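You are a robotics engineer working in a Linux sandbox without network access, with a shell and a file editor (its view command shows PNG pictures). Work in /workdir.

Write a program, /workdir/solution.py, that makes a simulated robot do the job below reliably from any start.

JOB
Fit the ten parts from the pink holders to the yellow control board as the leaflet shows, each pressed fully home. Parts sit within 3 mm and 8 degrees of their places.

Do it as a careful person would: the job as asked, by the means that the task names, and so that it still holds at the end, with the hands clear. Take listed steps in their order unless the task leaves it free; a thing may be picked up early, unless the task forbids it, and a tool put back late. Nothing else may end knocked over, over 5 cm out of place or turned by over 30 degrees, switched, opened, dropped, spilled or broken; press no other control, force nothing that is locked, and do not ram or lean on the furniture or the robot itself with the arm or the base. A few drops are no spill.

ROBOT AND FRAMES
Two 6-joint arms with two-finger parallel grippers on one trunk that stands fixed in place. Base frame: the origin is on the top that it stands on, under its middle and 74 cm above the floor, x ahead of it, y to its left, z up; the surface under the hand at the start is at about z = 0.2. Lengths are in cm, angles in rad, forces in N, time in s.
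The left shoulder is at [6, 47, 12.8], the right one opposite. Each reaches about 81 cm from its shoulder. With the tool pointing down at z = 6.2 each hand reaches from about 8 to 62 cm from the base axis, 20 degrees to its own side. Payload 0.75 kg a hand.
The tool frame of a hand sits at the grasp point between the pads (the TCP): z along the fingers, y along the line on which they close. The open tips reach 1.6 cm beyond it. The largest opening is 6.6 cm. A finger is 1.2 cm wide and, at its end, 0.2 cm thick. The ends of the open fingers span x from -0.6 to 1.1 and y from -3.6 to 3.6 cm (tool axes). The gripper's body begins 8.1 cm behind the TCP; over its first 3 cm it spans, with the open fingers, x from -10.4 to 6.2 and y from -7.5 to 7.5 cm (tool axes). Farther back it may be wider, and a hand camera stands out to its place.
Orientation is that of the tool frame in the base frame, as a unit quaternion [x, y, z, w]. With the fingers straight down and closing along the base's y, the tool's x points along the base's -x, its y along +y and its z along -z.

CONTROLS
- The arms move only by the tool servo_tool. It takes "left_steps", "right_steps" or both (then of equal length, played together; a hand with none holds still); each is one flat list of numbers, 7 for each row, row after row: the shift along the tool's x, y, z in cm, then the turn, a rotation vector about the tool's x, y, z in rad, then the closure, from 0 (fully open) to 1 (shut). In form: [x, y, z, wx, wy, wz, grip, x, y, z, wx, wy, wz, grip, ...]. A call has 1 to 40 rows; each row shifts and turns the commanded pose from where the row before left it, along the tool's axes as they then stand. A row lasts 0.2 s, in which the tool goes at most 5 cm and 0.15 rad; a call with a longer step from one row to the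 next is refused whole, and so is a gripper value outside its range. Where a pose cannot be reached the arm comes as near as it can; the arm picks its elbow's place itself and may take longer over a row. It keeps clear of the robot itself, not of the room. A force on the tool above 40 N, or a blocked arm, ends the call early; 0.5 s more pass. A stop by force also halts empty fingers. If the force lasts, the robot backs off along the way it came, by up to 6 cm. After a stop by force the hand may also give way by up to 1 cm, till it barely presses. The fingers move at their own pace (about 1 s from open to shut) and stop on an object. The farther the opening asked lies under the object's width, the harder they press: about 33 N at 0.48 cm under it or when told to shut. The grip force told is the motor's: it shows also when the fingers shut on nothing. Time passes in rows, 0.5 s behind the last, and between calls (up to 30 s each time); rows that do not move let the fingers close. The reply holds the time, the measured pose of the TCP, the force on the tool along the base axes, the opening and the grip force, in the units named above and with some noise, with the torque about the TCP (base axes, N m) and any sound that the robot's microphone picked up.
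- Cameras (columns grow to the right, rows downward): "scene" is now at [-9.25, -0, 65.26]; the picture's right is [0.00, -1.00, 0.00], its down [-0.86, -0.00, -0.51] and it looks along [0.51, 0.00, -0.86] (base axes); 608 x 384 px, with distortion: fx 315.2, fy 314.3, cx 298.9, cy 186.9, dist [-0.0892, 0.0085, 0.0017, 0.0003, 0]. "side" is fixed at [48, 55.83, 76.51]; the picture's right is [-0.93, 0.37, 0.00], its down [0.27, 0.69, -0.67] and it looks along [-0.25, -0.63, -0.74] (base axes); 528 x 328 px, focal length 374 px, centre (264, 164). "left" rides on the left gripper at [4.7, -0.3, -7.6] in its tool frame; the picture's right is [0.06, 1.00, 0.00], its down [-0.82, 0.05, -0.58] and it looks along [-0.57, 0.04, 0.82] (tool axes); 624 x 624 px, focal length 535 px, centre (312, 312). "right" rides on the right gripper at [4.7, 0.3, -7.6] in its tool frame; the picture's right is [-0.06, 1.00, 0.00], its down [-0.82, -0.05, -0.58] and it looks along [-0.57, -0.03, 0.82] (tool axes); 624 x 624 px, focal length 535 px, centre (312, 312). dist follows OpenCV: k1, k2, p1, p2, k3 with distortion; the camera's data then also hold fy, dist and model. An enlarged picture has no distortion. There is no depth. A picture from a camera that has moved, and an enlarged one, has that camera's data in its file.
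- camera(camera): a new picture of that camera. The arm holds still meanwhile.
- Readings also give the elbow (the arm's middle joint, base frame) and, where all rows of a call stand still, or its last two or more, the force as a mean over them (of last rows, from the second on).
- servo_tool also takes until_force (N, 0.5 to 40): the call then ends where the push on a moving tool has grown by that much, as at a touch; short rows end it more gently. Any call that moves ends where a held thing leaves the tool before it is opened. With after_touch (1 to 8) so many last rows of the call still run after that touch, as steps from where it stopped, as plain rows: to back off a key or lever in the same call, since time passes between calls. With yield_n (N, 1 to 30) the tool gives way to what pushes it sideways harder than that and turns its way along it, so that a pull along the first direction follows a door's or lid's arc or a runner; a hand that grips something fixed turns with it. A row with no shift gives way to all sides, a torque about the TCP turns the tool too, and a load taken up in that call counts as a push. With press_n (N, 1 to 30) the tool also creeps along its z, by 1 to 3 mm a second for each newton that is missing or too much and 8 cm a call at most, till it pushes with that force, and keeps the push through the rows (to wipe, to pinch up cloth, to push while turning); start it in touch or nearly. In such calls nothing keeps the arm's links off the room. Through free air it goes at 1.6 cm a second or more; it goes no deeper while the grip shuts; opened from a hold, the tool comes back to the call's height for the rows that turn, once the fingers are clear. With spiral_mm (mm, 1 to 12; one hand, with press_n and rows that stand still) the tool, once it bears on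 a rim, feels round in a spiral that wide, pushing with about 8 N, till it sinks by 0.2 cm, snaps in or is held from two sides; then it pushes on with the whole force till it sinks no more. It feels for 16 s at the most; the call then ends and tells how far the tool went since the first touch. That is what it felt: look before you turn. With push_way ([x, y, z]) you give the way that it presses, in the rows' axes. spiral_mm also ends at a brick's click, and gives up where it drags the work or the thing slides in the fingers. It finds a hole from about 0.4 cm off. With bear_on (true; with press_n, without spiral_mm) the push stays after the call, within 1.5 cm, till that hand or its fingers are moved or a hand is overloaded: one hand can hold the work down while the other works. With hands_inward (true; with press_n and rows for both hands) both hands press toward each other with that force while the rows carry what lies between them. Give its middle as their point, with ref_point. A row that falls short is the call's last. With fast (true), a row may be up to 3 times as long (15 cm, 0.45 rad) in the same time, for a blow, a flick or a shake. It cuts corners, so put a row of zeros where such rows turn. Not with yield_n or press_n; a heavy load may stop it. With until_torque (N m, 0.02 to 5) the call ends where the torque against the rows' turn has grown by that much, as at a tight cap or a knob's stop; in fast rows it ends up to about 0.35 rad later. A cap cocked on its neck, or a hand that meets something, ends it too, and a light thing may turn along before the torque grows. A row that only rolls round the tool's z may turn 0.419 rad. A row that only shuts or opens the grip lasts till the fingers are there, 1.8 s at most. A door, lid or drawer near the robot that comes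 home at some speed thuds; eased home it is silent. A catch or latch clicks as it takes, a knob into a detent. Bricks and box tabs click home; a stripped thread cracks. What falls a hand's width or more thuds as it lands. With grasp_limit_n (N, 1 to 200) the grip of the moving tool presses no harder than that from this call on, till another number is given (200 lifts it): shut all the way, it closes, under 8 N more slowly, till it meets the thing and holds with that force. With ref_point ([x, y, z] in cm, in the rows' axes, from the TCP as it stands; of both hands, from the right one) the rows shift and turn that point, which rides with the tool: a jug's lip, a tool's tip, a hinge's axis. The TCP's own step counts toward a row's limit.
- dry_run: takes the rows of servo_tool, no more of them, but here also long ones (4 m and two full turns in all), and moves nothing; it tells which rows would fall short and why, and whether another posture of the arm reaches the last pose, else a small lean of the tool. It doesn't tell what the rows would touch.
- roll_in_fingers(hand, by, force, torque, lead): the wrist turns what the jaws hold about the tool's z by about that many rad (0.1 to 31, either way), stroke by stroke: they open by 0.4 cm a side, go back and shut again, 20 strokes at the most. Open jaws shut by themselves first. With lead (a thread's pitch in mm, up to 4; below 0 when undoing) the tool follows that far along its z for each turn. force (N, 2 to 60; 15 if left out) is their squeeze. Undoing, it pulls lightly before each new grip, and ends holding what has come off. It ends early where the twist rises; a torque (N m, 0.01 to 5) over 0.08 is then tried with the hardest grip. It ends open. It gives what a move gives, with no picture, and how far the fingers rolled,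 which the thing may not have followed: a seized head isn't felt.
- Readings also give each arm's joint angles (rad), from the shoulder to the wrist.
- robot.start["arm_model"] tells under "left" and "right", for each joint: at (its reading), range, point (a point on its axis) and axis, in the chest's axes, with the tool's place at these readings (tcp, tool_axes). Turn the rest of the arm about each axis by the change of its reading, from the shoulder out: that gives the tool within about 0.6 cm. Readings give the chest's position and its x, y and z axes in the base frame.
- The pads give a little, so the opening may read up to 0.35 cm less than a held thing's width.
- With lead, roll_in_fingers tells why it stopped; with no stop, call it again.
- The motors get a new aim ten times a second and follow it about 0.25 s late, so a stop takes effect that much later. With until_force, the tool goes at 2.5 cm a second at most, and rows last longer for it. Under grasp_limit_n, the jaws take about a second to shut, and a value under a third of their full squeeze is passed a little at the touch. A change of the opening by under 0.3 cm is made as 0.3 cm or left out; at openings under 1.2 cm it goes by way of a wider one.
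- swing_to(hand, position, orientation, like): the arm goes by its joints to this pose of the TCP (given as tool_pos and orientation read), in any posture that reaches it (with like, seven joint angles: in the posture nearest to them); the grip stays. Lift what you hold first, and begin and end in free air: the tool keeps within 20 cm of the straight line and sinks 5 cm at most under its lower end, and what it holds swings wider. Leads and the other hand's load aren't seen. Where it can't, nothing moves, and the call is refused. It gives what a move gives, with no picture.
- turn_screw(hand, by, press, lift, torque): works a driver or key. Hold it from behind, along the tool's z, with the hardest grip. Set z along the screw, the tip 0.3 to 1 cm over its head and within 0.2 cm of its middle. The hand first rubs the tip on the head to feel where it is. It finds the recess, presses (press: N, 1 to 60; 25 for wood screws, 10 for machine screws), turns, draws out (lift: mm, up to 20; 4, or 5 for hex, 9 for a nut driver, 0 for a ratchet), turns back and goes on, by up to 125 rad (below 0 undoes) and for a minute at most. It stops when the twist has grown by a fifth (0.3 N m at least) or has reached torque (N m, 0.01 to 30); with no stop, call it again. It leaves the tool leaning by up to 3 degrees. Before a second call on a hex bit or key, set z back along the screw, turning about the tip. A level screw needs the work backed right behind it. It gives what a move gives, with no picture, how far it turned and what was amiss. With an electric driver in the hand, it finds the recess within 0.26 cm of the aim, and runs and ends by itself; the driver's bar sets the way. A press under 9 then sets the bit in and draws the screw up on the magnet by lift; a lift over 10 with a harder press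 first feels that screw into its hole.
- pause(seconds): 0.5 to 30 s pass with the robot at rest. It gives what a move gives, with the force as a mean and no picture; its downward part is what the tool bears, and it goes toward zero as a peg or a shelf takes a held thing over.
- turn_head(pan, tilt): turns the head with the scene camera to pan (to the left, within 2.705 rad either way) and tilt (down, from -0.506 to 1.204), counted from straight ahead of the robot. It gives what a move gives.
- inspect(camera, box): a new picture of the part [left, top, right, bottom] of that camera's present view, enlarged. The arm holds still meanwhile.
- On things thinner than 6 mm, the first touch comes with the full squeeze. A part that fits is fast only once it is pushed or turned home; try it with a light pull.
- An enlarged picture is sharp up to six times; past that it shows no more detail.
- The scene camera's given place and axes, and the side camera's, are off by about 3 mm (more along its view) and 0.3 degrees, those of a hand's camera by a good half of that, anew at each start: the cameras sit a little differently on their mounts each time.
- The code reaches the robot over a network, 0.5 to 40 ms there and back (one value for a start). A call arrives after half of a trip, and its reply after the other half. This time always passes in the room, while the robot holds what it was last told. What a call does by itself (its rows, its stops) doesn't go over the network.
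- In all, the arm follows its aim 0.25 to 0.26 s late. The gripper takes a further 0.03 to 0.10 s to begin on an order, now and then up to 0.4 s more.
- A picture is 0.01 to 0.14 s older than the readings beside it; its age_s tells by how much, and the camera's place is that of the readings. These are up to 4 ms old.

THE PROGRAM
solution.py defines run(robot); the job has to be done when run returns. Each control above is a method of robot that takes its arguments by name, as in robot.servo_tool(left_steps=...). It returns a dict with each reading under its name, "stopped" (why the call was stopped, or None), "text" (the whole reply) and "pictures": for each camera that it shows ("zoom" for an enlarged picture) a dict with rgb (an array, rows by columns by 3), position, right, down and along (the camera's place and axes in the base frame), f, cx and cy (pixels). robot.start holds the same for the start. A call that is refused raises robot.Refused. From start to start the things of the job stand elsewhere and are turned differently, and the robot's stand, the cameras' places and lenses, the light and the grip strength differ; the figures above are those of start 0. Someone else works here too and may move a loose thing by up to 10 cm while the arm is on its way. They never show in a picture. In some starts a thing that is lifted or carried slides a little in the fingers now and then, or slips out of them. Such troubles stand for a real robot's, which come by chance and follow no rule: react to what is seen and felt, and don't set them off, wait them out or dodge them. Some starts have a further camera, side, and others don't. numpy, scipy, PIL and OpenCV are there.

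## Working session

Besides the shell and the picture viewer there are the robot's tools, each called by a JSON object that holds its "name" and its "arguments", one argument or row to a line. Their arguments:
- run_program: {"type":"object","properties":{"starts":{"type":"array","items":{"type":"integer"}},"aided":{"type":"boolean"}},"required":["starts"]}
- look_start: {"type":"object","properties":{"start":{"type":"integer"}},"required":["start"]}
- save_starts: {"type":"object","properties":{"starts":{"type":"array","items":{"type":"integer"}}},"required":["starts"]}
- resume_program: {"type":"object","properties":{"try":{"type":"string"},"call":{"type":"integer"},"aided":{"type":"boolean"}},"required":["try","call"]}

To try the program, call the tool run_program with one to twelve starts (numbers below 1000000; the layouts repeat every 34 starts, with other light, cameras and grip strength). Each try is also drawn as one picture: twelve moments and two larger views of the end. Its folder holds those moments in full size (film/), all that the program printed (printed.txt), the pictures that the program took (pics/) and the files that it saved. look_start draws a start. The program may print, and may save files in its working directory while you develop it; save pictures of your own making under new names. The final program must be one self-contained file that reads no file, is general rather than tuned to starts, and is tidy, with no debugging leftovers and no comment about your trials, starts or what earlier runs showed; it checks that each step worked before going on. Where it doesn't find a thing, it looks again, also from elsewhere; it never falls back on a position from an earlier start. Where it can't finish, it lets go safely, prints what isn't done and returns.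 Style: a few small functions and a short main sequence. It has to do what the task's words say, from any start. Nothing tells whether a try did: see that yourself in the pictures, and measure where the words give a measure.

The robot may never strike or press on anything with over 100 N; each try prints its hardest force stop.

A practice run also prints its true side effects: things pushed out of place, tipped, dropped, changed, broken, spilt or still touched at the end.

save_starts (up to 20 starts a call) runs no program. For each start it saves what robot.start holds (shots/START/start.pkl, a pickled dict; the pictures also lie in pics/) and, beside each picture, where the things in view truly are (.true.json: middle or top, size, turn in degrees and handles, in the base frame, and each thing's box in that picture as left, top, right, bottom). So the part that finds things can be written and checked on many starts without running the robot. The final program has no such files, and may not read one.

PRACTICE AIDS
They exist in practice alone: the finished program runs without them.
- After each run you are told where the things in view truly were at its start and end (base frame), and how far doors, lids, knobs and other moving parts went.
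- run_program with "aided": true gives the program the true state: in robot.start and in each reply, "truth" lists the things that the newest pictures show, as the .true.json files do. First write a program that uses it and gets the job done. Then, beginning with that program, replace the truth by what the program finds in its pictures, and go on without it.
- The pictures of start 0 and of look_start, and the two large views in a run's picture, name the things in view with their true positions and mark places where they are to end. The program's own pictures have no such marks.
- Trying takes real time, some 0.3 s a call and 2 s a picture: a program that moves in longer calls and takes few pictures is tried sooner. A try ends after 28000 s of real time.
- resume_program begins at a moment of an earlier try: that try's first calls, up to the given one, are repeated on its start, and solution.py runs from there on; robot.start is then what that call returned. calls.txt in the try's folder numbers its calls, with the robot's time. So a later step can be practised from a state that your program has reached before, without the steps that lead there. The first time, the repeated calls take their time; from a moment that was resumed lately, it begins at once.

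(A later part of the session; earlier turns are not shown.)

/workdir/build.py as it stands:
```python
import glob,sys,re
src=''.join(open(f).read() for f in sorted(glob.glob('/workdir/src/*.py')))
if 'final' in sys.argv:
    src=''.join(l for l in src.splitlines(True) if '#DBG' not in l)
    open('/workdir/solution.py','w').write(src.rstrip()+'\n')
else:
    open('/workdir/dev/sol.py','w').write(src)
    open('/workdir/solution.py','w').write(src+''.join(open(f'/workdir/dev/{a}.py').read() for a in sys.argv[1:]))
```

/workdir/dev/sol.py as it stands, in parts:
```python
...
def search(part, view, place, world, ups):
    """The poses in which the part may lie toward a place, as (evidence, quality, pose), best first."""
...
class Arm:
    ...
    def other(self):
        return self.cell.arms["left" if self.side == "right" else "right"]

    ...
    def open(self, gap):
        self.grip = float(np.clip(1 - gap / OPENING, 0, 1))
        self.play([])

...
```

View /workdir/tmp/a.png

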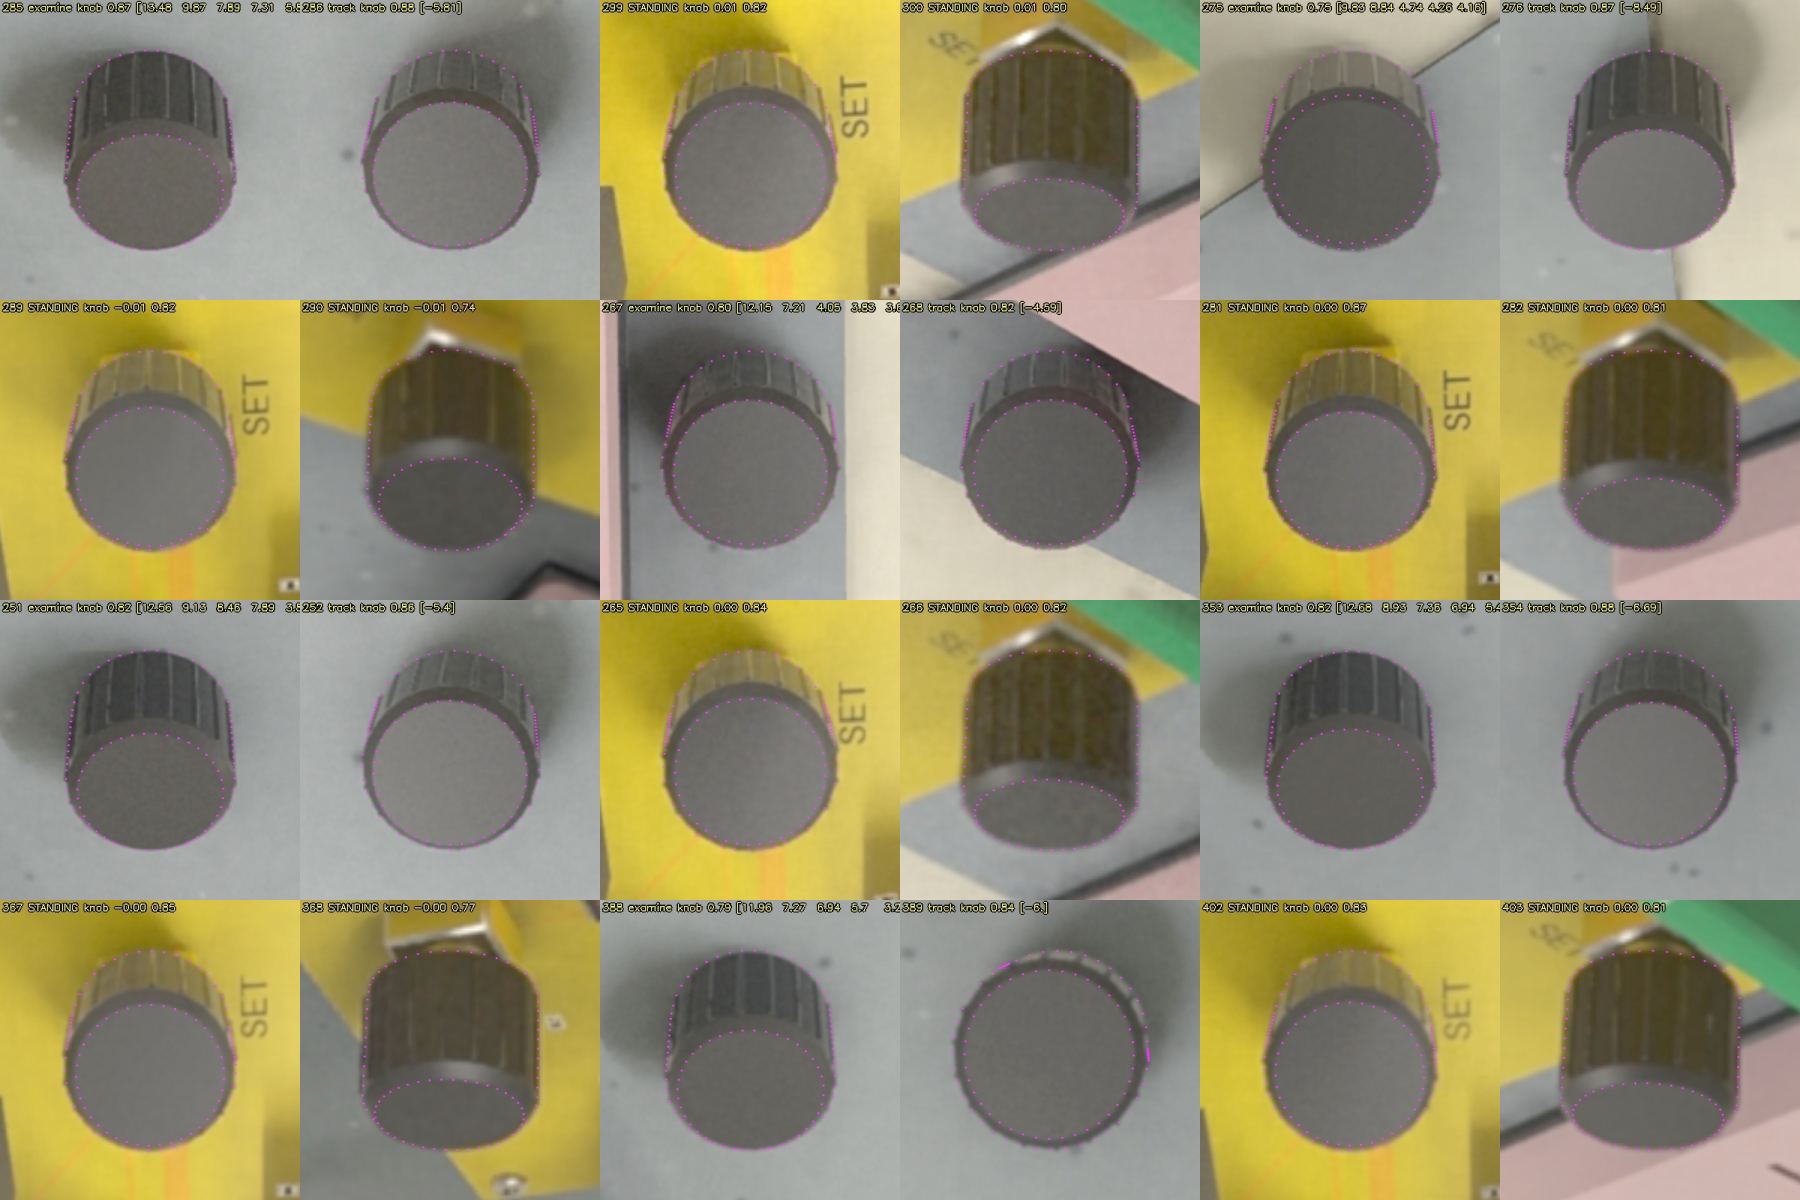

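```bash
cd /workdir; ls runs | head -40 | tr '\n' ' '; ls tmp | head -60 | tr '\n' ' '; ls runs/00[1-6]*/pics 2>/dev/null | head -60 | tr '\n' ' '
```

```text
002_start1 004_start0 005_start0 006_start0 007_start0 008_start1 008_start10 008_start11 008_start12 008_start2 008_start3 008_start4 008_start5 008_start6 008_start7 008_start8 008_start9 009_start0 010_start0 011_start0 012_start0 013_start0 014_start0 015_start0 015_start1 015_start3 016_start0 016_start1 016_start3 016_start5 017_start0 018_start0 019_start0 020_start0 021_start0 022_start0 023_start3 024_start1 025_start1 026_start3 a.png b.png ba.pkl ba1.py ba2.py ba3.py c.png crops.png display.png e1.py exam.pkl fine.npz fine.py fine2.py fuse.png ins033.txt j.py loose34.pkl loose35.pkl loose36.pkl loose37.pkl loose38.pkl loose39.pkl loose40.pkl loose41.pkl loose42.pkl loose43.pkl loose44.pkl loose45.pkl loose46.pkl loose47.pkl loose48.pkl loose49.pkl loose50.pkl loose51.pkl loose52.pkl loose53.pkl loose54.pkl loose55.pkl loose56.pkl loose57.pkl m0.png m18.png m27.png m9.png o1.txt o2.txt p1.txt p2.txt plug.png q.pkl q.py relay.png s_display.pkl s_green blade.pkl s_green term.pkl s_grey term.pkl s_knob.pkl s_orange.pkl s_red blade.pkl runs/002_start1/pics: 000_left.json 000_left.png 000_right.json 000_right.png 000_scene.json 000_scene.png 000_side.json 000_side.png  runs/004_start0/pics: 000_left.json 000_left.png 000_right.json 000_right.png 000_scene.json 000_scene.png 000_side.json 000_side.png 006_scene.json 006_scene.png 007_zoom.json 007_zoom.png 008_zoom.json 008_zoom.png 009_zoom.json 009_zoom.png  runs/005_start0/pics: 000_left.json 000_left.png 000_right.json 000_right.png 000_scene.json 000_scene.png 000_side.json 000_side.png 006_scene.json 006_scene.png 007_zoom.json 007_zoom.png 008_zoom.json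 008_zoom.png 009_zoom.json 009_zoom.png 011_right.json 011_right.png 013_right.json 013_right.png 014_zoom.json 014_zoom.png 015_zoom.json 015_zoom.png 018_right.json 018_right.png  runs/006_start0/pics: 000_left.json 000_left.png 000_right.json 
```

```bash
cd /workdir; python3 - <<'E'
import cv2,glob,numpy as np
fs=sorted(glob.glob('runs/005_start0/pics/0[01]*_zoom.png')+glob.glob('runs/006_start0/pics/*_zoom.png')+glob.glob('runs/00[56]_start0/pics/0[1-9]*_right.png'))
print(fs)
ims=[]
for f in fs[:24]:
    i=cv2.resize(cv2.imread(f),(260,220),interpolation=cv2.INTER_AREA); cv2.putText(i,f[5:8]+f[-14:-4],(3,14),0,.5,(0,0,255),1); ims.append(i)
ims+=[ims[0]*0]*(-len(ims)%6)
cv2.imwrite('tmp/a.png',np.vstack([np.hstack(ims[k:k+6]) for k in range(0,len(ims),6)]))
E
```

```text
['runs/005_start0/pics/007_zoom.png', 'runs/005_start0/pics/008_zoom.png', 'runs/005_start0/pics/009_zoom.png', 'runs/005_start0/pics/011_right.png', 'runs/005_start0/pics/013_right.png', 'runs/005_start0/pics/014_zoom.png', 'runs/005_start0/pics/015_zoom.png', 'runs/005_start0/pics/018_right.png']
```

View /workdir/tmp/a.png

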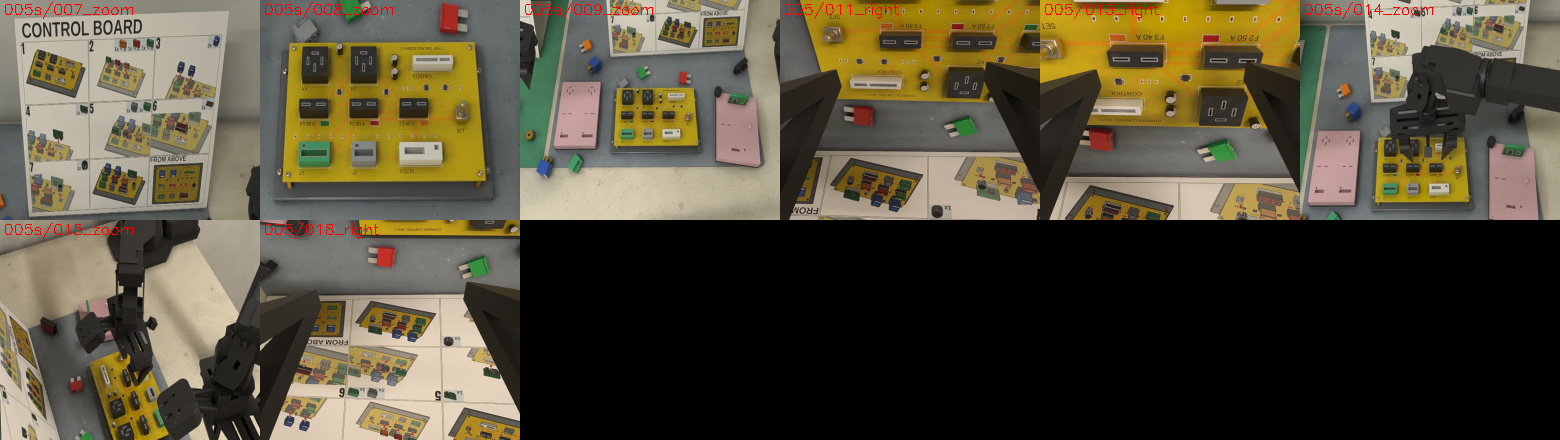

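```bash
cd /workdir; python3 - <<'E'
import cv2,numpy as np
a=cv2.imread('runs/005_start0/pics/007_zoom.png'); b=cv2.imread('runs/005_start0/pics/018_right.png'); print(a.shape,b.shape)
A=cv2.resize(a,(1000,int(1000*a.shape[0]/a.shape[1])),interpolation=cv2.INTER_CUBIC)
B=cv2.resize(cv2.rotate(b[200:380,40:460],cv2.ROTATE_180),(1000,430),interpolation=cv2.INTER_CUBIC)
cv2.imwrite('tmp/a.png',np.vstack([A,B]))
E
```

```text
(384, 608, 3) (624, 624, 3)
```

View /workdir/tmp/a.png

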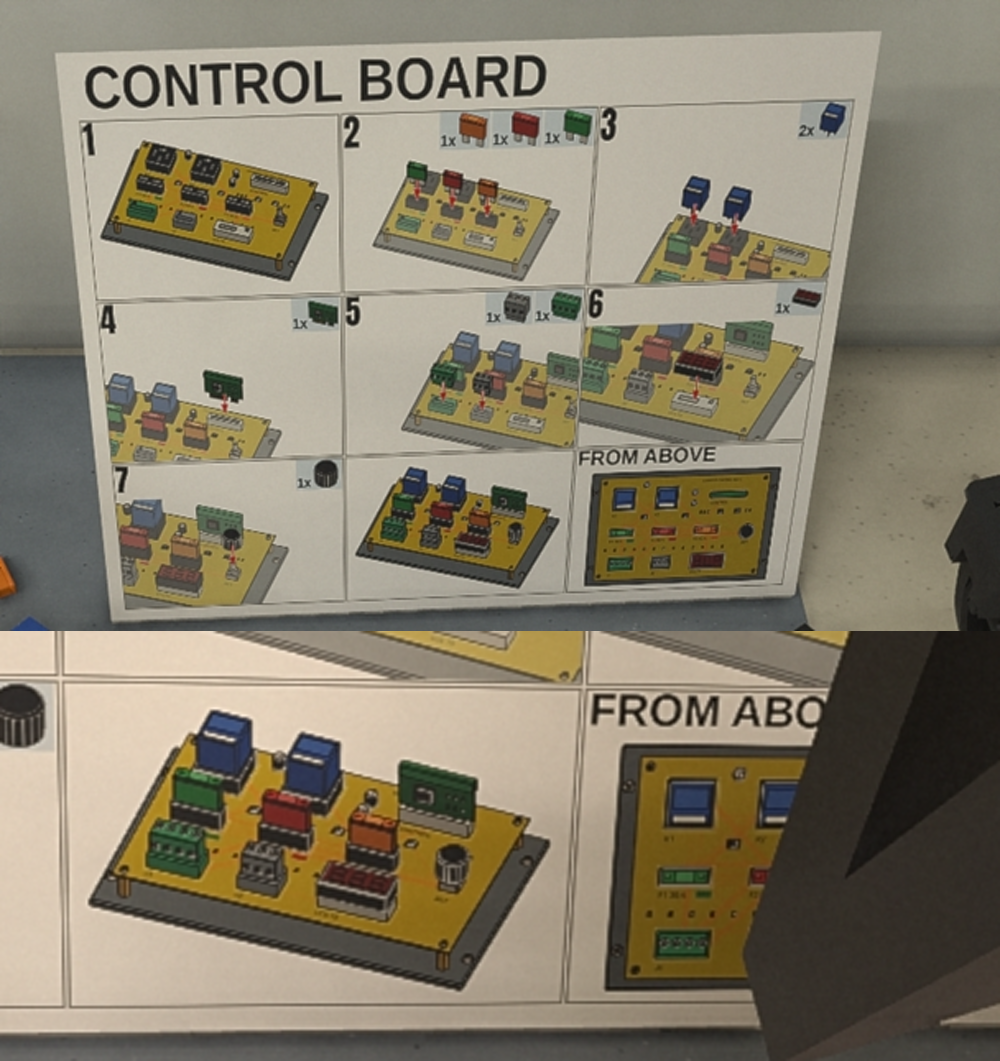

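```bash
cd /workdir; rm -rf runs/035*/pics; python3 build.py; cat dev/resume.txt 2>/dev/null
```

```text
/workdir/runs/016_start0/ck_hover0.pkl
```

{"name": "run_program", "arguments": {
  "starts": [68,69,70,71,72,73,74,75,76,77,78,79],
  "aided": true
}}

```text
start 68: the program ran to its end; ended at 1312 s after 910 calls; force stops 0; side effects: none; picture: runs/036_start68/film.png
truly, at the start (base frame, cm): blue plug-in relay middle [16.7, 26.5, 1.5], turned 164.0 degrees; blue plug-in relay middle [41.0, 16.6, 1.5], turned 138.0 degrees; green controller card middle [30.3, -24.9, 3.2], turned -97.0 degrees; green blade fuse middle [39.9, 1.3, 0.6], turned -152.0 degrees; red blade fuse middle [38.0, -11.1, 0.6], turned 173.0 degrees; orange blade fuse middle [47.6, 20.1, 0.6], turned 26.0 degrees; green terminal plug middle [17.3, 19.0, 0.9], turned 148.0 degrees; grey terminal plug middle [36.4, 7.5, 0.9], turned -50.0 degrees; red display module middle [40.5, -28.4, 1.3], turned 128.0 degrees; black knob middle [32.9, -19.9, 2.8], turned 33.0 degrees; pink parts holder middle [28.4, 19.5, 1.1], turned -90.0 degrees; pink parts holder middle [24.9, -24.2, 1.4], turned -97.0 degrees; brass thumb nut middle [23.4, 32.2, 0.9], turned 90.0 degrees; control board leaflet middle [54.9, -8.7, 13.4], turned -87.0 degrees; ferrite bar middle [30.4, 41.0, 0.7], turned -94.0 degrees; copper secondary coil middle [21.6, 41.0, 1.2], turned -86.0 degrees
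truly, at the end (base frame, cm): blue plug-in relay middle [31.2, 5.8, 4.8], turned -91.0 degrees; blue plug-in relay middle [31.1, 0.2, 4.7], turned -90.0 degrees; green controller card middle [31.4, -7.8, 5.1], turned -90.0 degrees; green blade fuse middle [26.8, 5.8, 4.6], turned 90.0 degrees; red blade fuse middle [26.7, 0.2, 4.6], turned 90.0 degrees; orange blade fuse middle [26.7, -5.4, 4.6], turned 90.0 degrees; green terminal plug middle [22.5, 5.6, 4.2], turned -90.0 degrees; grey terminal plug middle [22.6, 0.2, 4.2], turned -90.0 degrees; red display module middle [22.6, -6.0, 4.0], turned -90.0 degrees; black knob middle [26.4, -10.8, 4.7], turned 94.0 degrees; brass thumb nut middle [23.4, 32.2, 0.9], turned 90.0 degrees; copper secondary coil middle [21.6, 41.0, 1.2], turned -86.0 degrees; ferrite bar middle [30.4, 41.0, 0.7], turned -94.0 degrees; pink parts holder middle [24.7, -24.3, 1.4], turned -98.0 degrees; pink parts holder middle [28.4, 19.5, 1.1], turned -90.0 degrees; transformer foot plate middle [22.9, 55.0, 4.2], turned -90.0 degrees
Setback: the grey plug is not where it seemed to be
All ten parts are fitted.

start 69: the program ran to its end; ended at 1358 s after 965 calls; force stops 0; side effects: none; picture: runs/036_start69/film.png
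truly, at the start (base frame, cm): blue plug-in relay middle [48.1, 27.1, 1.5], turned -145.0 degrees; blue plug-in relay middle [46.9, -5.1, 1.5], turned -107.0 degrees; green controller card middle [41.2, -23.2, 3.2], turned -93.0 degrees; green blade fuse middle [42.1, 5.4, 0.6], turned 17.0 degrees; red blade fuse middle [47.1, 9.7, 0.6], turned -178.0 degrees; orange blade fuse middle [21.7, 13.5, 0.5], turned -115.0 degrees; green terminal plug middle [44.4, 19.8, 0.9], turned 136.0 degrees; grey terminal plug middle [19.3, 9.0, 1.1], turned 88.0 degrees; red display module middle [23.9, -18.3, 1.1], turned 109.0 degrees; black knob middle [28.1, -33.0, 1.0], turned -24.0 degrees; pink parts holder middle [35.8, -22.9, 1.4], turned -93.0 degrees; pink parts holder middle [33.5, 19.5, 1.1], turned -90.0 degrees; control board leaflet middle [62.5, -3.2, 13.4], turned -90.0 degrees; brass thumb nut middle [28.4, 32.2, 0.9], turned 90.0 degrees; copper secondary coil middle [26.6, 41.0, 1.2], turned -86.0 degrees; ferrite bar middle [35.5, 41.0, 0.7], turned -94.0 degrees
truly, at the end (base frame, cm): blue plug-in relay middle [36.1, 0.2, 4.7], turned -90.0 degrees; blue plug-in relay middle [36.2, 5.8, 4.7], turned -91.0 degrees; green controller card middle [36.4, -7.8, 5.1], turned -90.0 degrees; green blade fuse middle [31.7, 5.8, 4.6], turned -90.0 degrees; red blade fuse middle [31.7, 0.2, 4.6], turned -90.0 degrees; orange blade fuse middle [31.8, -5.4, 4.6], turned 90.0 degrees; green terminal plug middle [27.5, 5.6, 4.2], turned -90.0 degrees; grey terminal plug middle [27.5, 0.2, 4.2], turned -89.0 degrees; red display module middle [27.6, -6.0, 4.1], turned -90.0 degrees; black knob middle [31.4, -10.8, 4.7], turned -162.0 degrees; copper secondary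 coil middle [26.6, 41.0, 1.2], turned -86.0 degrees; brass thumb nut middle [28.4, 32.2, 0.9], turned 90.0 degrees; ferrite bar middle [35.5, 41.0, 0.7], turned -94.0 degrees; pink parts holder middle [35.6, -23.1, 1.4], turned -94.0 degrees; transformer foot plate middle [28.0, 55.0, 4.2], turned -90.0 degrees; pink parts holder middle [33.5, 19.5, 1.1], turned -90.0 degrees
Setback: the grey plug has to be taken anew from the table
All ten parts are fitted.

start 70: the program ran to its end; ended at 1434 s after 962 calls; force stops 0; side effects: none; picture: runs/036_start70/film.png
truly, at the start (base frame, cm): blue plug-in relay middle [30.6, 11.5, 1.5], turned 123.0 degrees; blue plug-in relay middle [46.6, 10.3, 1.5], turned -168.0 degrees; green controller card middle [40.6, -24.6, 3.2], turned -72.0 degrees; green blade fuse middle [40.1, 8.3, 0.8], turned 90.0 degrees; red blade fuse middle [42.0, -10.3, 0.6], turned -178.0 degrees; orange blade fuse middle [24.0, 10.6, 0.8], turned -175.0 degrees; green terminal plug middle [23.0, 4.7, 0.9], turned 102.0 degrees; grey terminal plug middle [22.0, 26.7, 0.9], turned -66.0 degrees; red display module middle [41.6, -33.1, 1.1], turned 172.0 degrees; black knob middle [42.2, -17.9, 1.0], turned 179.0 degrees; pink parts holder middle [35.5, -26.2, 1.4], turned -72.0 degrees; pink parts holder middle [30.5, 20.3, 1.1], turned -87.0 degrees; control board leaflet middle [62.2, -4.0, 13.4], turned -92.0 degrees; brass thumb nut middle [28.4, 32.2, 0.9], turned 90.0 degrees; ferrite bar middle [35.5, 41.0, 0.7], turned -94.0 degrees; copper secondary coil middle [26.6, 41.0, 1.2], turned -86.0 degrees
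truly, at the end (base frame, cm): blue plug-in relay middle [36.2, 5.8, 4.8], turned -89.0 degrees; blue plug-in relay middle [36.2, 0.2, 4.7], turned -90.0 degrees; green controller card middle [36.4, -7.8, 5.1], turned -90.0 degrees; green blade fuse middle [31.8, 5.8, 4.6], turned -90.0 degrees; red blade fuse middle [31.8, 0.2, 4.6], turned -90.0 degrees; orange blade fuse middle [31.8, -5.4, 4.6], turned 90.0 degrees; green terminal plug middle [27.6, 5.6, 4.2], turned -90.0 degrees; grey terminal plug middle [27.6, 0.2, 4.2], turned -91.0 degrees; red display module middle [27.5, -6.0, 4.0], turned -90.0 degrees; black knob middle [31.3, -10.8, 4.7], turned -117.0 degrees; copper secondary coil middle [26.6, 41.0, 1.2], turned -86.0 degrees; brass thumb nut middle [28.4, 32.2, 0.9], turned 90.0 degrees; pink parts holder middle [35.3, -26.3, 1.4], turned -73.0 degrees; ferrite bar middle [35.5, 41.0, 0.7], turned -94.0 degrees; pink parts holder middle [30.5, 20.3, 1.1], turned -87.0 degrees; transformer foot plate middle [28.0, 55.0, 4.2], turned -90.0 degrees
Setback: missed the green fuse
Setback: the green fuse is not where it seemed to be
Setback: missed the red fuse
All ten parts are fitted.

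start 71: the program ran to its end; ended at 1296 s after 930 calls; force stops 0; side effects: none; picture: runs/036_start71/film.png
truly, at the start (base frame, cm): blue plug-in relay middle [40.1, 0.2, 1.5], turned -13.0 degrees; blue plug-in relay middle [42.4, 28.4, 1.5], turned -90.0 degrees; green controller card middle [28.5, -26.2, 3.2], turned -78.0 degrees; green blade fuse middle [40.9, -12.1, 0.6], turned -90.0 degrees; red blade fuse middle [42.3, -26.8, 0.6], turned -174.0 degrees; orange blade fuse middle [38.0, 13.8, 0.6], turned -30.0 degrees; green terminal plug middle [40.1, 5.7, 0.9], turned -28.0 degrees; grey terminal plug middle [32.4, 16.0, 0.9], turned -11.0 degrees; red display module middle [15.5, -14.3, 1.1], turned -108.0 degrees; black knob middle [39.2, -18.7, 1.0], turned -88.0 degrees; pink parts holder middle [23.3, -27.4, 1.4], turned -78.0 degrees; control board leaflet middle [55.8, -0.4, 13.4], turned -95.0 degrees; pink parts holder middle [28.5, 23.2, 1.1], turned -93.0 degrees; brass thumb nut middle [23.4, 32.2, 0.9], turned 90.0 degrees
truly, at the end (base frame, cm): blue plug-in relay middle [31.2, 0.2, 4.7], turned -91.0 degrees; blue plug-in relay middle [31.2, 5.8, 4.7], turned -90.0 degrees; green controller card middle [31.4, -7.8, 5.1], turned -90.0 degrees; green blade fuse middle [26.7, 5.8, 4.6], turned -90.0 degrees; red blade fuse middle [26.7, 0.2, 4.6], turned -90.0 degrees; orange blade fuse middle [26.8, -5.4, 4.6], turned 90.0 degrees; green terminal plug middle [22.5, 5.6, 4.2], turned -90.0 degrees; grey terminal plug middle [22.5, 0.2, 4.2], turned -90.0 degrees; red display module middle [22.5, -6.0, 4.0], turned -90.0 degrees; black knob middle [26.3, -10.8, 4.7], turned -149.0 degrees; brass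 thumb nut middle [23.4, 32.2, 0.9], turned 90.0 degrees; copper secondary coil middle [21.6, 41.0, 1.2], turned -86.0 degrees; ferrite bar middle [30.5, 41.0, 0.7], turned -94.0 degrees; pink parts holder middle [22.9, -27.6, 1.4], turned -78.0 degrees; pink parts holder middle [28.6, 23.3, 1.1], turned -93.0 degrees; transformer foot plate middle [23.0, 55.0, 4.2], turned -90.0 degrees
All ten parts are fitted.

start 72: the program ran to its end; ended at 1261 s after 885 calls; force stops 0; side effects: none; picture: runs/036_start72/film.png
truly, at the start (base frame, cm): blue plug-in relay middle [36.5, -5.7, 1.6], turned 0.0 degrees; blue plug-in relay middle [17.0, 24.9, 1.5], turned 178.0 degrees; green controller card middle [37.4, -27.8, 3.2], turned -101.0 degrees; green blade fuse middle [43.4, 15.1, 0.6], turned 79.0 degrees; red blade fuse middle [16.8, -22.6, 0.6], turned 131.0 degrees; orange blade fuse middle [14.8, -2.0, 0.4], turned -115.0 degrees; green terminal plug middle [37.6, 12.7, 0.9], turned 64.0 degrees; grey terminal plug middle [42.3, 25.7, 0.9], turned 152.0 degrees; red display module middle [17.1, -9.2, 1.2], turned 140.0 degrees; black knob middle [28.6, -30.5, 2.8], turned -123.0 degrees; pink parts holder middle [29.8, 21.4, 1.1], turned -101.0 degrees; control board leaflet middle [53.7, -10.1, 13.4], turned -88.0 degrees; pink parts holder middle [32.1, -26.8, 1.4], turned -101.0 degrees; brass thumb nut middle [23.4, 32.2, 0.9], turned 90.0 degrees; ferrite bar middle [30.4, 41.0, 0.7], turned -94.0 degrees; copper secondary coil middle [21.6, 41.0, 1.2], turned -86.0 degrees
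truly, at the end (base frame, cm): blue plug-in relay middle [31.2, 5.8, 4.7], turned -89.0 degrees; blue plug-in relay middle [31.2, 0.2, 4.7], turned -90.0 degrees; green controller card middle [31.3, -7.8, 5.1], turned -90.0 degrees; green blade fuse middle [26.8, 5.8, 4.6], turned -90.0 degrees; red blade fuse middle [26.7, 0.2, 4.6], turned -90.0 degrees; orange blade fuse middle [26.8, -5.4, 4.6], turned 90.0 degrees; green terminal plug middle [22.5, 5.6, 4.2], turned -90.0 degrees; grey terminal plug middle [22.5, 0.2, 4.2], turned -90.0 degrees; red display module middle [22.6, -6.0, 4.0], turned -90.0 degrees; black knob middle [26.4, -10.8, 4.7], turned -28.0 degrees; brass thumb nut middle [23.4, 32.2, 0.9], turned 90.0 degrees; copper secondary coil middle [21.6, 41.0, 1.2], turned -86.0 degrees; ferrite bar middle [30.4, 41.0, 0.7], turned -94.0 degrees; pink parts holder middle [32.1, -26.7, 1.4], turned -100.0 degrees; pink parts holder middle [29.8, 21.4, 1.1], turned -101.0 degrees; transformer foot plate middle [22.9, 55.0, 4.2], turned -90.0 degrees
All ten parts are fitted.

start 73: the program ran to its end; ended at 1390 s after 933 calls; force stops 0; side effects: none; picture: runs/036_start73/film.png
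truly, at the start (base frame, cm): blue plug-in relay middle [40.2, 10.8, 1.5], turned 31.0 degrees; blue plug-in relay middle [18.0, 2.2, 1.5], turned -171.0 degrees; green controller card middle [33.6, -23.9, 3.2], turned -97.0 degrees; green blade fuse middle [18.0, 29.4, 0.6], turned 156.0 degrees; red blade fuse middle [41.5, -15.1, 0.6], turned 58.0 degrees; orange blade fuse middle [42.2, -5.6, 0.6], turned -172.0 degrees; green terminal plug middle [26.0, 15.0, 0.9], turned -89.0 degrees; grey terminal plug middle [19.6, 11.3, 1.2], turned 120.0 degrees; red display module middle [41.5, -26.3, 1.3], turned 15.0 degrees; black knob middle [14.0, -28.7, 1.0], turned -99.0 degrees; pink parts holder middle [28.2, -23.3, 1.4], turned -97.0 degrees; control board leaflet middle [56.9, -0.5, 13.4], turned -89.0 degrees; pink parts holder middle [31.7, 21.8, 1.1], turned -99.0 degrees; brass thumb nut middle [23.4, 32.2, 0.9], turned 90.0 degrees; ferrite bar middle [30.5, 41.0, 0.7], turned -94.0 degrees; copper secondary coil middle [21.6, 41.0, 1.2], turned -86.0 degrees
truly, at the end (base frame, cm): blue plug-in relay middle [31.1, 5.8, 4.8], turned -90.0 degrees; blue plug-in relay middle [31.1, 0.2, 4.8], turned -90.0 degrees; green controller card middle [31.4, -7.8, 5.1], turned -90.0 degrees; green blade fuse middle [26.8, 5.8, 4.6], turned -90.0 degrees; red blade fuse middle [26.8, 0.2, 4.6], turned -90.0 degrees; orange blade fuse middle [26.8, -5.4, 4.6], turned -90.0 degrees; green terminal plug middle [22.5, 5.6, 4.2], turned -90.0 degrees; grey terminal plug middle [22.5, 0.2, 4.2], turned -90.0 degrees; red display module middle [22.5, -6.0, 4.0], turned -90.0 degrees; black knob middle [26.4, -10.8, 4.7], turned 113.0 degrees; brass thumb nut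 middle [23.4, 32.2, 0.9], turned 90.0 degrees; copper secondary coil middle [21.6, 41.0, 1.2], turned -86.0 degrees; ferrite bar middle [30.5, 41.0, 0.7], turned -94.0 degrees; pink parts holder middle [28.1, -23.3, 1.4], turned -96.0 degrees; pink parts holder middle [31.7, 21.8, 1.1], turned -99.0 degrees; transformer foot plate middle [23.0, 55.0, 4.2], turned -90.0 degrees
All ten parts are fitted.

start 74: the program ran to its end; ended at 1469 s after 970 calls; force stops 0; side effects: none; picture: runs/036_start74/film.png
truly, at the start (base frame, cm): blue plug-in relay middle [23.0, 11.0, 1.8], turned 90.0 degrees; blue plug-in relay middle [41.5, 16.3, 1.5], turned 134.0 degrees; green controller card middle [37.1, -28.5, 3.2], turned -104.0 degrees; green blade fuse middle [16.9, -0.7, 0.6], turned 150.0 degrees; red blade fuse middle [42.7, -12.0, 0.6], turned -97.0 degrees; orange blade fuse middle [51.5, 22.5, 0.6], turned -80.0 degrees; green terminal plug middle [17.3, 23.3, 0.9], turned 50.0 degrees; grey terminal plug middle [41.0, 3.5, 0.9], turned 160.0 degrees; red display module middle [40.5, -6.0, 1.1], turned 147.0 degrees; black knob middle [22.6, -27.9, 1.1], turned 74.0 degrees; pink parts holder middle [28.5, 19.5, 1.1], turned -90.0 degrees; pink parts holder middle [31.8, -27.2, 1.4], turned -104.0 degrees; control board leaflet middle [56.6, -4.6, 13.4], turned -88.0 degrees; brass thumb nut middle [23.4, 32.2, 0.9], turned 90.0 degrees; ferrite bar middle [30.5, 41.0, 0.7], turned -94.0 degrees; copper secondary coil middle [21.6, 41.0, 1.2], turned -86.0 degrees
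truly, at the end (base frame, cm): blue plug-in relay middle [31.2, 0.2, 4.7], turned -90.0 degrees; blue plug-in relay middle [31.1, 5.8, 4.8], turned -90.0 degrees; green controller card middle [31.4, -7.8, 5.1], turned -90.0 degrees; green blade fuse middle [26.7, 5.8, 4.6], turned 90.0 degrees; red blade fuse middle [26.7, 0.2, 4.6], turned -90.0 degrees; orange blade fuse middle [26.8, -5.4, 4.6], turned 90.0 degrees; green terminal plug middle [22.5, 5.6, 4.2], turned -90.0 degrees; grey terminal plug middle [22.6, 0.2, 4.2], turned -90.0 degrees; red display module middle [22.6, -6.0, 4.0], turned -90.0 degrees; black knob middle [26.3, -10.8, 4.7], turned -14.0 degrees; copper secondary coil middle [21.6, 41.0, 1.2], turned -86.0 degrees; brass thumb nut middle [23.4, 32.2, 0.9], turned 90.0 degrees; pink parts holder middle [31.8, -27.2, 1.4], turned -104.0 degrees; ferrite bar middle [30.5, 41.0, 0.7], turned -94.0 degrees; pink parts holder middle [28.5, 19.5, 1.1], turned -90.0 degrees; transformer foot plate middle [23.0, 55.0, 4.2], turned -90.0 degrees
Setback: the orange fuse has to be taken anew from the table
Setback: the knob has to be taken anew from the table
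All ten parts are fitted.

start 75: the program ran to its end; ended at 1427 s after 944 calls; force stops 0; side effects: none; picture: runs/036_start75/film.png
truly, at the start (base frame, cm): blue plug-in relay middle [51.3, 21.1, 1.5], turned 78.0 degrees; blue plug-in relay middle [39.9, 5.9, 1.9], turned 58.0 degrees; green controller card middle [42.8, -29.5, 3.2], turned -87.0 degrees; green blade fuse middle [24.1, -5.3, 1.0], turned -179.0 degrees; red blade fuse middle [22.9, -28.5, 0.6], turned 136.0 degrees; orange blade fuse middle [20.2, 1.2, 0.4], turned 97.0 degrees; green terminal plug middle [22.0, -15.2, 0.9], turned -97.0 degrees; grey terminal plug middle [42.3, -0.9, 0.9], turned 176.0 degrees; red display module middle [44.8, -7.6, 1.2], turned 180.0 degrees; black knob middle [40.8, -20.9, 1.1], turned -178.0 degrees; pink parts holder middle [33.4, 14.5, 1.1], turned -90.0 degrees; pink parts holder middle [37.4, -29.8, 1.4], turned -87.0 degrees; brass thumb nut middle [28.4, 27.2, 0.9], turned 90.0 degrees; control board leaflet middle [60.9, -6.6, 13.4], turned -95.0 degrees; copper secondary coil middle [26.6, 36.0, 1.2], turned -86.0 degrees; ferrite bar middle [35.4, 36.0, 0.7], turned -94.0 degrees
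truly, at the end (base frame, cm): blue plug-in relay middle [36.2, 0.8, 4.7], turned -90.0 degrees; blue plug-in relay middle [36.2, -4.8, 4.7], turned -90.0 degrees; green controller card middle [36.4, -12.8, 5.1], turned -90.0 degrees; green blade fuse middle [31.7, 0.8, 4.6], turned 90.0 degrees; red blade fuse middle [31.8, -4.8, 4.6], turned -90.0 degrees; orange blade fuse middle [31.8, -10.4, 4.6], turned 90.0 degrees; green terminal plug middle [27.6, 0.6, 4.2], turned -90.0 degrees; grey terminal plug middle [27.6, -4.8, 4.2], turned -90.0 degrees; red display module middle [27.5, -11.0, 4.0], turned -90.0 degrees; black knob middle [31.4, -15.8, 4.7], turned -75.0 degrees; copper secondary coil middle [26.6, 36.0, 1.2], turned -86.0 degrees; brass thumb nut middle [28.4, 27.2, 0.9], turned 90.0 degrees; pink parts holder middle [37.2, -29.8, 1.4], turned -87.0 degrees; ferrite bar middle [35.4, 36.0, 0.7], turned -94.0 degrees; transformer foot plate middle [27.9, 50.0, 4.2], turned -90.0 degrees; steel clamp yoke middle [37.4, 50.0, 0.7], turned -88.0 degrees
Setback: the red fuse is not where it seemed to be
Setback: the knob has to be taken anew from the table
All ten parts are fitted.

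start 76: the program ran to its end; ended at 1314 s after 842 calls; force stops 0; side effects: none; picture: runs/036_start76/film.png
truly, at the start (base frame, cm): blue plug-in relay middle [16.7, 22.3, 1.5], turned 168.0 degrees; blue plug-in relay middle [37.4, -0.8, 1.5], turned -160.0 degrees; green controller card middle [33.8, -23.5, 3.2], turned -90.0 degrees; green blade fuse middle [41.3, 18.7, 0.6], turned -133.0 degrees; red blade fuse middle [40.9, -18.0, 0.6], turned -110.0 degrees; orange blade fuse middle [39.4, 10.0, 0.6], turned 10.0 degrees; green terminal plug middle [18.1, 10.8, 0.9], turned -55.0 degrees; grey terminal plug middle [16.6, -3.4, 0.8], turned 24.0 degrees; red display module middle [15.3, -18.4, 1.2], turned -45.0 degrees; black knob middle [36.9, -11.3, 1.0], turned -61.0 degrees; pink parts holder middle [28.5, -23.5, 1.4], turned -90.0 degrees; pink parts holder middle [28.5, 19.5, 1.1], turned -90.0 degrees; control board leaflet middle [55.3, -3.1, 13.4], turned -90.0 degrees; brass thumb nut middle [23.4, 32.2, 0.9], turned 90.0 degrees; ferrite bar middle [30.5, 41.0, 0.7], turned -94.0 degrees; copper secondary coil middle [21.6, 41.0, 1.2], turned -86.0 degrees
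truly, at the end (base frame, cm): blue plug-in relay middle [31.1, 0.2, 4.7], turned -90.0 degrees; blue plug-in relay middle [31.2, 5.8, 4.7], turned -90.0 degrees; green controller card middle [31.3, -7.8, 5.1], turned -90.0 degrees; green blade fuse middle [26.8, 5.8, 4.6], turned 90.0 degrees; red blade fuse middle [26.7, 0.2, 4.6], turned -90.0 degrees; orange blade fuse middle [26.8, -5.4, 4.6], turned 90.0 degrees; green terminal plug middle [22.6, 5.6, 4.2], turned -90.0 degrees; grey terminal plug middle [22.5, 0.2, 4.2], turned -90.0 degrees; red display module middle [22.5, -6.0, 4.0], turned -90.0 degrees; black knob middle [26.3, -10.8, 4.7], turned 29.0 degrees; brass thumb nut middle [23.4, 32.2, 0.9], turned 90.0 degrees; copper secondary coil middle [21.6, 41.0, 1.2], turned -86.0 degrees; ferrite bar middle [30.5, 41.0, 0.7], turned -94.0 degrees; pink parts holder middle [28.3, -23.7, 1.4], turned -91.0 degrees; pink parts holder middle [28.5, 19.5, 1.1], turned -90.0 degrees; transformer foot plate middle [23.0, 55.0, 4.2], turned -90.0 degrees
All ten parts are fitted.

start 77: the program ran to its end; ended at 1390 s after 962 calls; force stops 0; side effects: none; picture: runs/036_start77/film.png
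truly, at the start (base frame, cm): blue plug-in relay middle [21.4, 23.2, 1.4], turned 180.0 degrees; blue plug-in relay middle [46.7, 12.7, 1.5], turned -59.0 degrees; green controller card middle [29.2, -25.6, 3.2], turned -98.0 degrees; green blade fuse middle [21.5, 11.2, 0.5], turned 5.0 degrees; red blade fuse middle [45.1, -20.0, 0.6], turned 109.0 degrees; orange blade fuse middle [50.8, 25.7, 0.6], turned 119.0 degrees; green terminal plug middle [47.6, 2.5, 0.9], turned 145.0 degrees; grey terminal plug middle [41.6, -6.3, 0.9], turned -90.0 degrees; red display module middle [21.5, -16.1, 1.2], turned 16.0 degrees; black knob middle [33.8, -20.1, 1.0], turned -88.0 degrees; pink parts holder middle [33.4, 19.5, 1.1], turned -90.0 degrees; pink parts holder middle [23.9, -24.9, 1.4], turned -98.0 degrees; control board leaflet middle [62.3, 0.7, 13.4], turned -92.0 degrees; brass thumb nut middle [28.4, 32.2, 0.9], turned 90.0 degrees; ferrite bar middle [35.4, 41.0, 0.7], turned -94.0 degrees; copper secondary coil middle [26.6, 41.0, 1.2], turned -86.0 degrees
truly, at the end (base frame, cm): blue plug-in relay middle [36.1, 5.8, 4.7], turned -90.0 degrees; blue plug-in relay middle [36.1, 0.2, 4.7], turned -90.0 degrees; green controller card middle [36.4, -7.8, 5.1], turned -90.0 degrees; green blade fuse middle [31.7, 5.8, 4.6], turned -90.0 degrees; red blade fuse middle [31.7, 0.2, 4.6], turned -90.0 degrees; orange blade fuse middle [31.8, -5.4, 4.6], turned 90.0 degrees; green terminal plug middle [27.5, 5.6, 4.2], turned -90.0 degrees; grey terminal plug middle [27.6, 0.2, 4.2], turned -90.0 degrees; red display module middle [27.5, -6.0, 4.0], turned -90.0 degrees; black knob middle [31.4, -10.8, 4.7], turned -2.0 degrees; copper secondary coil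 middle [26.6, 41.0, 1.2], turned -86.0 degrees; brass thumb nut middle [28.4, 32.2, 0.9], turned 90.0 degrees; pink parts holder middle [23.7, -24.9, 1.4], turned -99.0 degrees; ferrite bar middle [35.4, 41.0, 0.7], turned -94.0 degrees; pink parts holder middle [33.4, 19.5, 1.1], turned -90.0 degrees; transformer foot plate middle [27.9, 55.0, 4.2], turned -90.0 degrees
Setback: the relay K1 has to be taken anew from the table
Setback: the display is not where it seemed to be
All ten parts are fitted.

start 78: the program ran to its end; ended at 1332 s after 868 calls; force stops 0; side effects: none; picture: runs/036_start78/film.png
truly, at the start (base frame, cm): blue plug-in relay middle [18.0, 8.7, 1.5], turned -166.0 degrees; blue plug-in relay middle [53.5, 19.8, 1.5], turned 62.0 degrees; green controller card middle [30.8, -26.0, 3.2], turned -105.0 degrees; green blade fuse middle [43.2, 20.8, 0.6], turned -55.0 degrees; red blade fuse middle [39.5, -8.2, 0.6], turned -95.0 degrees; orange blade fuse middle [16.9, 22.3, 0.6], turned 118.0 degrees; green terminal plug middle [17.3, -2.0, 0.9], turned 112.0 degrees; grey terminal plug middle [37.7, -2.6, 0.9], turned -57.0 degrees; red display module middle [41.4, -29.5, 1.3], turned 38.0 degrees; black knob middle [40.7, -13.3, 1.0], turned 116.0 degrees; pink parts holder middle [28.5, 19.5, 1.1], turned -90.0 degrees; control board leaflet middle [54.8, -8.4, 13.4], turned -92.0 degrees; pink parts holder middle [25.6, -24.6, 1.4], turned -105.0 degrees; brass thumb nut middle [23.4, 32.2, 0.9], turned 90.0 degrees
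truly, at the end (base frame, cm): blue plug-in relay middle [31.1, 0.2, 4.8], turned -90.0 degrees; blue plug-in relay middle [31.2, 5.8, 4.7], turned -89.0 degrees; green controller card middle [31.3, -7.8, 5.1], turned -90.0 degrees; green blade fuse middle [26.7, 5.8, 4.6], turned 90.0 degrees; red blade fuse middle [26.7, 0.2, 4.6], turned -90.0 degrees; orange blade fuse middle [26.8, -5.4, 4.6], turned 90.0 degrees; green terminal plug middle [22.6, 5.6, 4.2], turned -90.0 degrees; grey terminal plug middle [22.6, 0.2, 4.2], turned -90.0 degrees; red display module middle [22.6, -6.0, 4.0], turned -90.0 degrees; black knob middle [26.4, -10.8, 4.7], turned 53.0 degrees; copper secondary coil middle [21.6, 41.0, 1.2], turned -86.0 degrees; brass thumb nut middle [23.4, 32.2, 0.9], turned 90.0 degrees; ferrite bar middle [30.5, 41.0, 0.7], turned -94.0 degrees; pink parts holder middle [25.6, -24.6, 1.4], turned -105.0 degrees; pink parts holder middle [28.5, 19.5, 1.1], turned -90.0 degrees; transformer foot plate middle [23.0, 55.0, 4.2], turned -90.0 degrees
Setback: lost sight of the red fuse
All ten parts are fitted.

start 79: the program ran to its end; ended at 1242 s after 859 calls; force stops 0; side effects: none; picture: runs/036_start79/film.png
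truly, at the start (base frame, cm): blue plug-in relay middle [18.0, 19.3, 1.5], turned 98.0 degrees; blue plug-in relay middle [41.2, -10.7, 1.5], turned -63.0 degrees; green controller card middle [22.1, -24.7, 3.2], turned -72.0 degrees; green blade fuse middle [15.6, -2.4, 0.5], turned 169.0 degrees; red blade fuse middle [36.0, 9.0, 0.8], turned 132.0 degrees; orange blade fuse middle [18.5, 13.6, 0.6], turned -40.0 degrees; green terminal plug middle [41.0, 0.2, 0.9], turned -36.0 degrees; grey terminal plug middle [40.3, 19.3, 0.9], turned 132.0 degrees; red display module middle [37.3, -22.6, 1.3], turned 177.0 degrees; black knob middle [35.3, -15.0, 1.0], turned -64.0 degrees; pink parts holder middle [30.7, 20.1, 1.1], turned -91.0 degrees; pink parts holder middle [16.9, -26.3, 1.4], turned -72.0 degrees; brass thumb nut middle [23.4, 32.2, 0.9], turned 90.0 degrees; control board leaflet middle [57.3, -5.7, 13.4], turned -93.0 degrees; ferrite bar middle [30.4, 41.0, 0.7], turned -94.0 degrees; copper secondary coil middle [21.6, 41.0, 1.2], turned -86.0 degrees
truly, at the end (base frame, cm): blue plug-in relay middle [31.1, 5.8, 4.7], turned -90.0 degrees; blue plug-in relay middle [31.2, 0.2, 4.7], turned -89.0 degrees; green controller card middle [31.4, -7.8, 5.1], turned -90.0 degrees; green blade fuse middle [26.7, 5.8, 4.6], turned -90.0 degrees; red blade fuse middle [26.8, 0.2, 4.6], turned -90.0 degrees; orange blade fuse middle [26.8, -5.4, 4.6], turned 90.0 degrees; green terminal plug middle [22.6, 5.6, 4.2], turned -90.0 degrees; grey terminal plug middle [22.5, 0.2, 4.2], turned -90.0 degrees; red display module middle [22.5, -6.0, 4.0], turned -90.0 degrees; black knob middle [26.4, -10.8, 4.7], turned 65.0 degrees; brass thumb nut middle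 [23.4, 32.2, 0.9], turned 90.0 degrees; copper secondary coil middle [21.6, 41.0, 1.2], turned -86.0 degrees; ferrite bar middle [30.4, 41.0, 0.7], turned -94.0 degrees; pink parts holder middle [17.0, -26.3, 1.4], turned -72.0 degrees; pink parts holder middle [30.7, 20.1, 1.1], turned -91.0 degrees; transformer foot plate middle [22.9, 55.0, 4.2], turned -90.0 degrees
All ten parts are fitted.
```

```bash
cd /workdir; rm -rf runs/036*/pics; cp -r src old/src_036; cat > dev/snaps.py <<'E'
import glob,re,sys,collections
for f in sorted(glob.glob(f'/workdir/runs/{sys.argv[1]}*/dbg.txt')):
    part=None; sn=collections.Counter(); st={}; other=[]
    for l in open(f):
        m=re.search(r'CK part(\d)',l)
        if m: part=int(m[1])
        if 'REPLY' in l and 'heard' in l:
            if 'snap' in l: sn[part]+=1
            else: other.append((part,l.split()[0][1:],re.search(r'heard[^\]]*',l)[0]))
        m=re.search(r'STANDING \D+\d? (-?[\d.]+) ',l)
        if m: st[part]=m[1]
    print(f.split('/')[-2],' '.join(f'{sn[k]}:{st.get(k)}' for k in range(10)),other)
E
python3 dev/snaps.py 036; python3 dev/snaps.py 034; grep -n "def moved" -A10 dev/dbg.py
```

```text
036_start68 1:0.02 1:0.01 1:0.05 1:0.03 1:-0.00 1:-0.05 1:0.08 1:0.07 1:0.02 1:0.00 []
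036_start69 1:0.01 1:0.00 1:0.01 1:0.01 1:-0.00 1:-0.03 1:0.10 1:0.07 1:0.10 1:0.01 []
036_start70 1:0.01 1:0.03 1:0.04 1:0.04 1:-0.00 1:-0.06 1:0.05 1:0.07 1:-0.02 1:-0.01 []
036_start71 1:0.00 1:0.05 1:-0.01 1:0.03 1:0.02 1:-0.04 1:0.05 1:0.10 1:-0.00 1:0.00 []
036_start72 1:0.00 1:0.00 1:0.00 1:0.02 1:0.01 1:-0.06 1:0.08 1:0.09 1:-0.05 1:-0.00 []
036_start73 1:0.01 1:0.01 1:0.04 1:0.04 1:0.04 1:-0.04 1:0.05 1:0.08 1:-0.04 1:-0.01 []
036_start74 1:0.02 1:0.04 1:0.01 1:0.03 1:0.01 1:-0.03 1:0.09 1:0.06 1:-0.02 1:0.00 []
036_start75 1:0.01 1:0.02 1:0.03 1:0.02 1:0.01 1:-0.04 1:0.08 1:0.05 1:0.01 1:-0.00 []
036_start76 1:-0.01 1:0.04 1:0.02 1:0.02 1:0.03 1:-0.04 1:0.08 1:0.07 1:0.01 1:-0.02 []
036_start77 1:0.01 1:0.01 1:0.05 1:0.02 1:-0.00 1:-0.06 1:0.07 1:0.06 1:-0.03 1:-0.00 []
036_start78 1:0.05 1:0.05 1:0.04 1:0.03 1:0.02 1:-0.01 1:0.07 1:0.07 1:0.02 1:0.01 []
036_start79 1:-0.00 1:0.01 1:-0.01 1:0.02 1:0.02 1:-0.03 1:0.06 1:0.07 1:0.01 1:0.00 []
034_start58 1:0.00 1:0.05 1:0.01 1:0.02 1:0.01 1:-0.06 1:0.08 1:0.06 1:-0.00 1:0.01 []
034_start59 1:0.02 1:0.02 1:0.08 1:0.05 1:-0.00 1:-0.00 1:0.11 1:0.08 1:0.04 1:-0.01 []
034_start60 1:-0.01 1:0.01 1:0.03 1:0.03 1:0.00 1:0.01 1:0.07 1:0.10 1:-0.02 1:0.00 []
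034_start61 1:0.05 1:0.02 1:0.06 1:0.01 1:0.01 1:-0.06 1:0.06 1:0.08 1:0.12 1:0.00 []
034_start62 1:0.04 1:-0.01 1:0.04 1:0.03 1:0.01 1:-0.04 1:0.03 2:0.04 1:-0.01 1:-0.00 [(7, '987', "heard: pop'")]
034_start63 1:-0.01 1:0.01 1:0.02 1:0.01 1:-0.00 1:-0.06 1:0.03 1:0.06 1:-0.02 1:0.00 [(2, '517', "heard: thud'")]
034_start64 1:0.05 1:0.01 1:0.05 1:0.01 1:-0.00 1:-0.02 1:0.07 1:0.07 1:0.01 1:0.01 []
034_start65 1:0.03 1:0.02 1:0.01 1:0.01 1:0.04 1:0.01 1:0.06 1:0.03 1:-0.00 1:-0.00 []
034_start66 1:0.07 1:0.03 1:-0.03 1:0.03 1:0.01 1:-0.05 1:0.06 1:0.09 1:0.00 1:0.01 []
034_start67 1:0.01 1:0.01 1:0.03 1:0.02 1:0.00 1:-0.05 1:0.11 1:0.09 1:-0.03 1:0.00 []
034_start85 1:0.01 1:0.00 1:0.02 1:0.04 1:0.02 1:0.02 1:0.06 1:0.07 1:-0.01 1:0.00 []
034_start88 1:0.00 1:0.01 1:0.02 1:0.01 1:0.03 1:-0.04 1:0.08 1:0.09 1:-0.02 1:0.01 []
13:def moved(arm):
14-    r=arm.cell.reply; state['t']=r['time_s']; state['move']=state['calls']
15-    head=r['text'].split('time_s')[0].strip()
16-    extra=[l for l in r['text'].splitlines() if not l.startswith(('time_s','left','right','chest','head pan','stops so far','stopped in'))]
17-    if SAVE: open('joints.txt','a').write(' '.join(map(str,[state['calls'],int(arm.side=='left'),*arm.aim,*(arm.joints()-arm.offset),*r[arm.side+'_contact_force'],*r[arm.side+'_ft_torque']]))+'\n')
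18-    if r['stopped'] or extra: say('REPLY',arm.side,r['stopped'],extra)
19-def shot(view,picture,reply,arm):
20-    state['pic']+=1; view.rgb=picture['rgb']; view.id=state['calls']; view.picture=picture; view.arm=arm
21-    view.truth=reply.get('truth')
22-def draw(tag,view,things,*a):
23-    say(f'#{state["n"]}',tag,*a)
```

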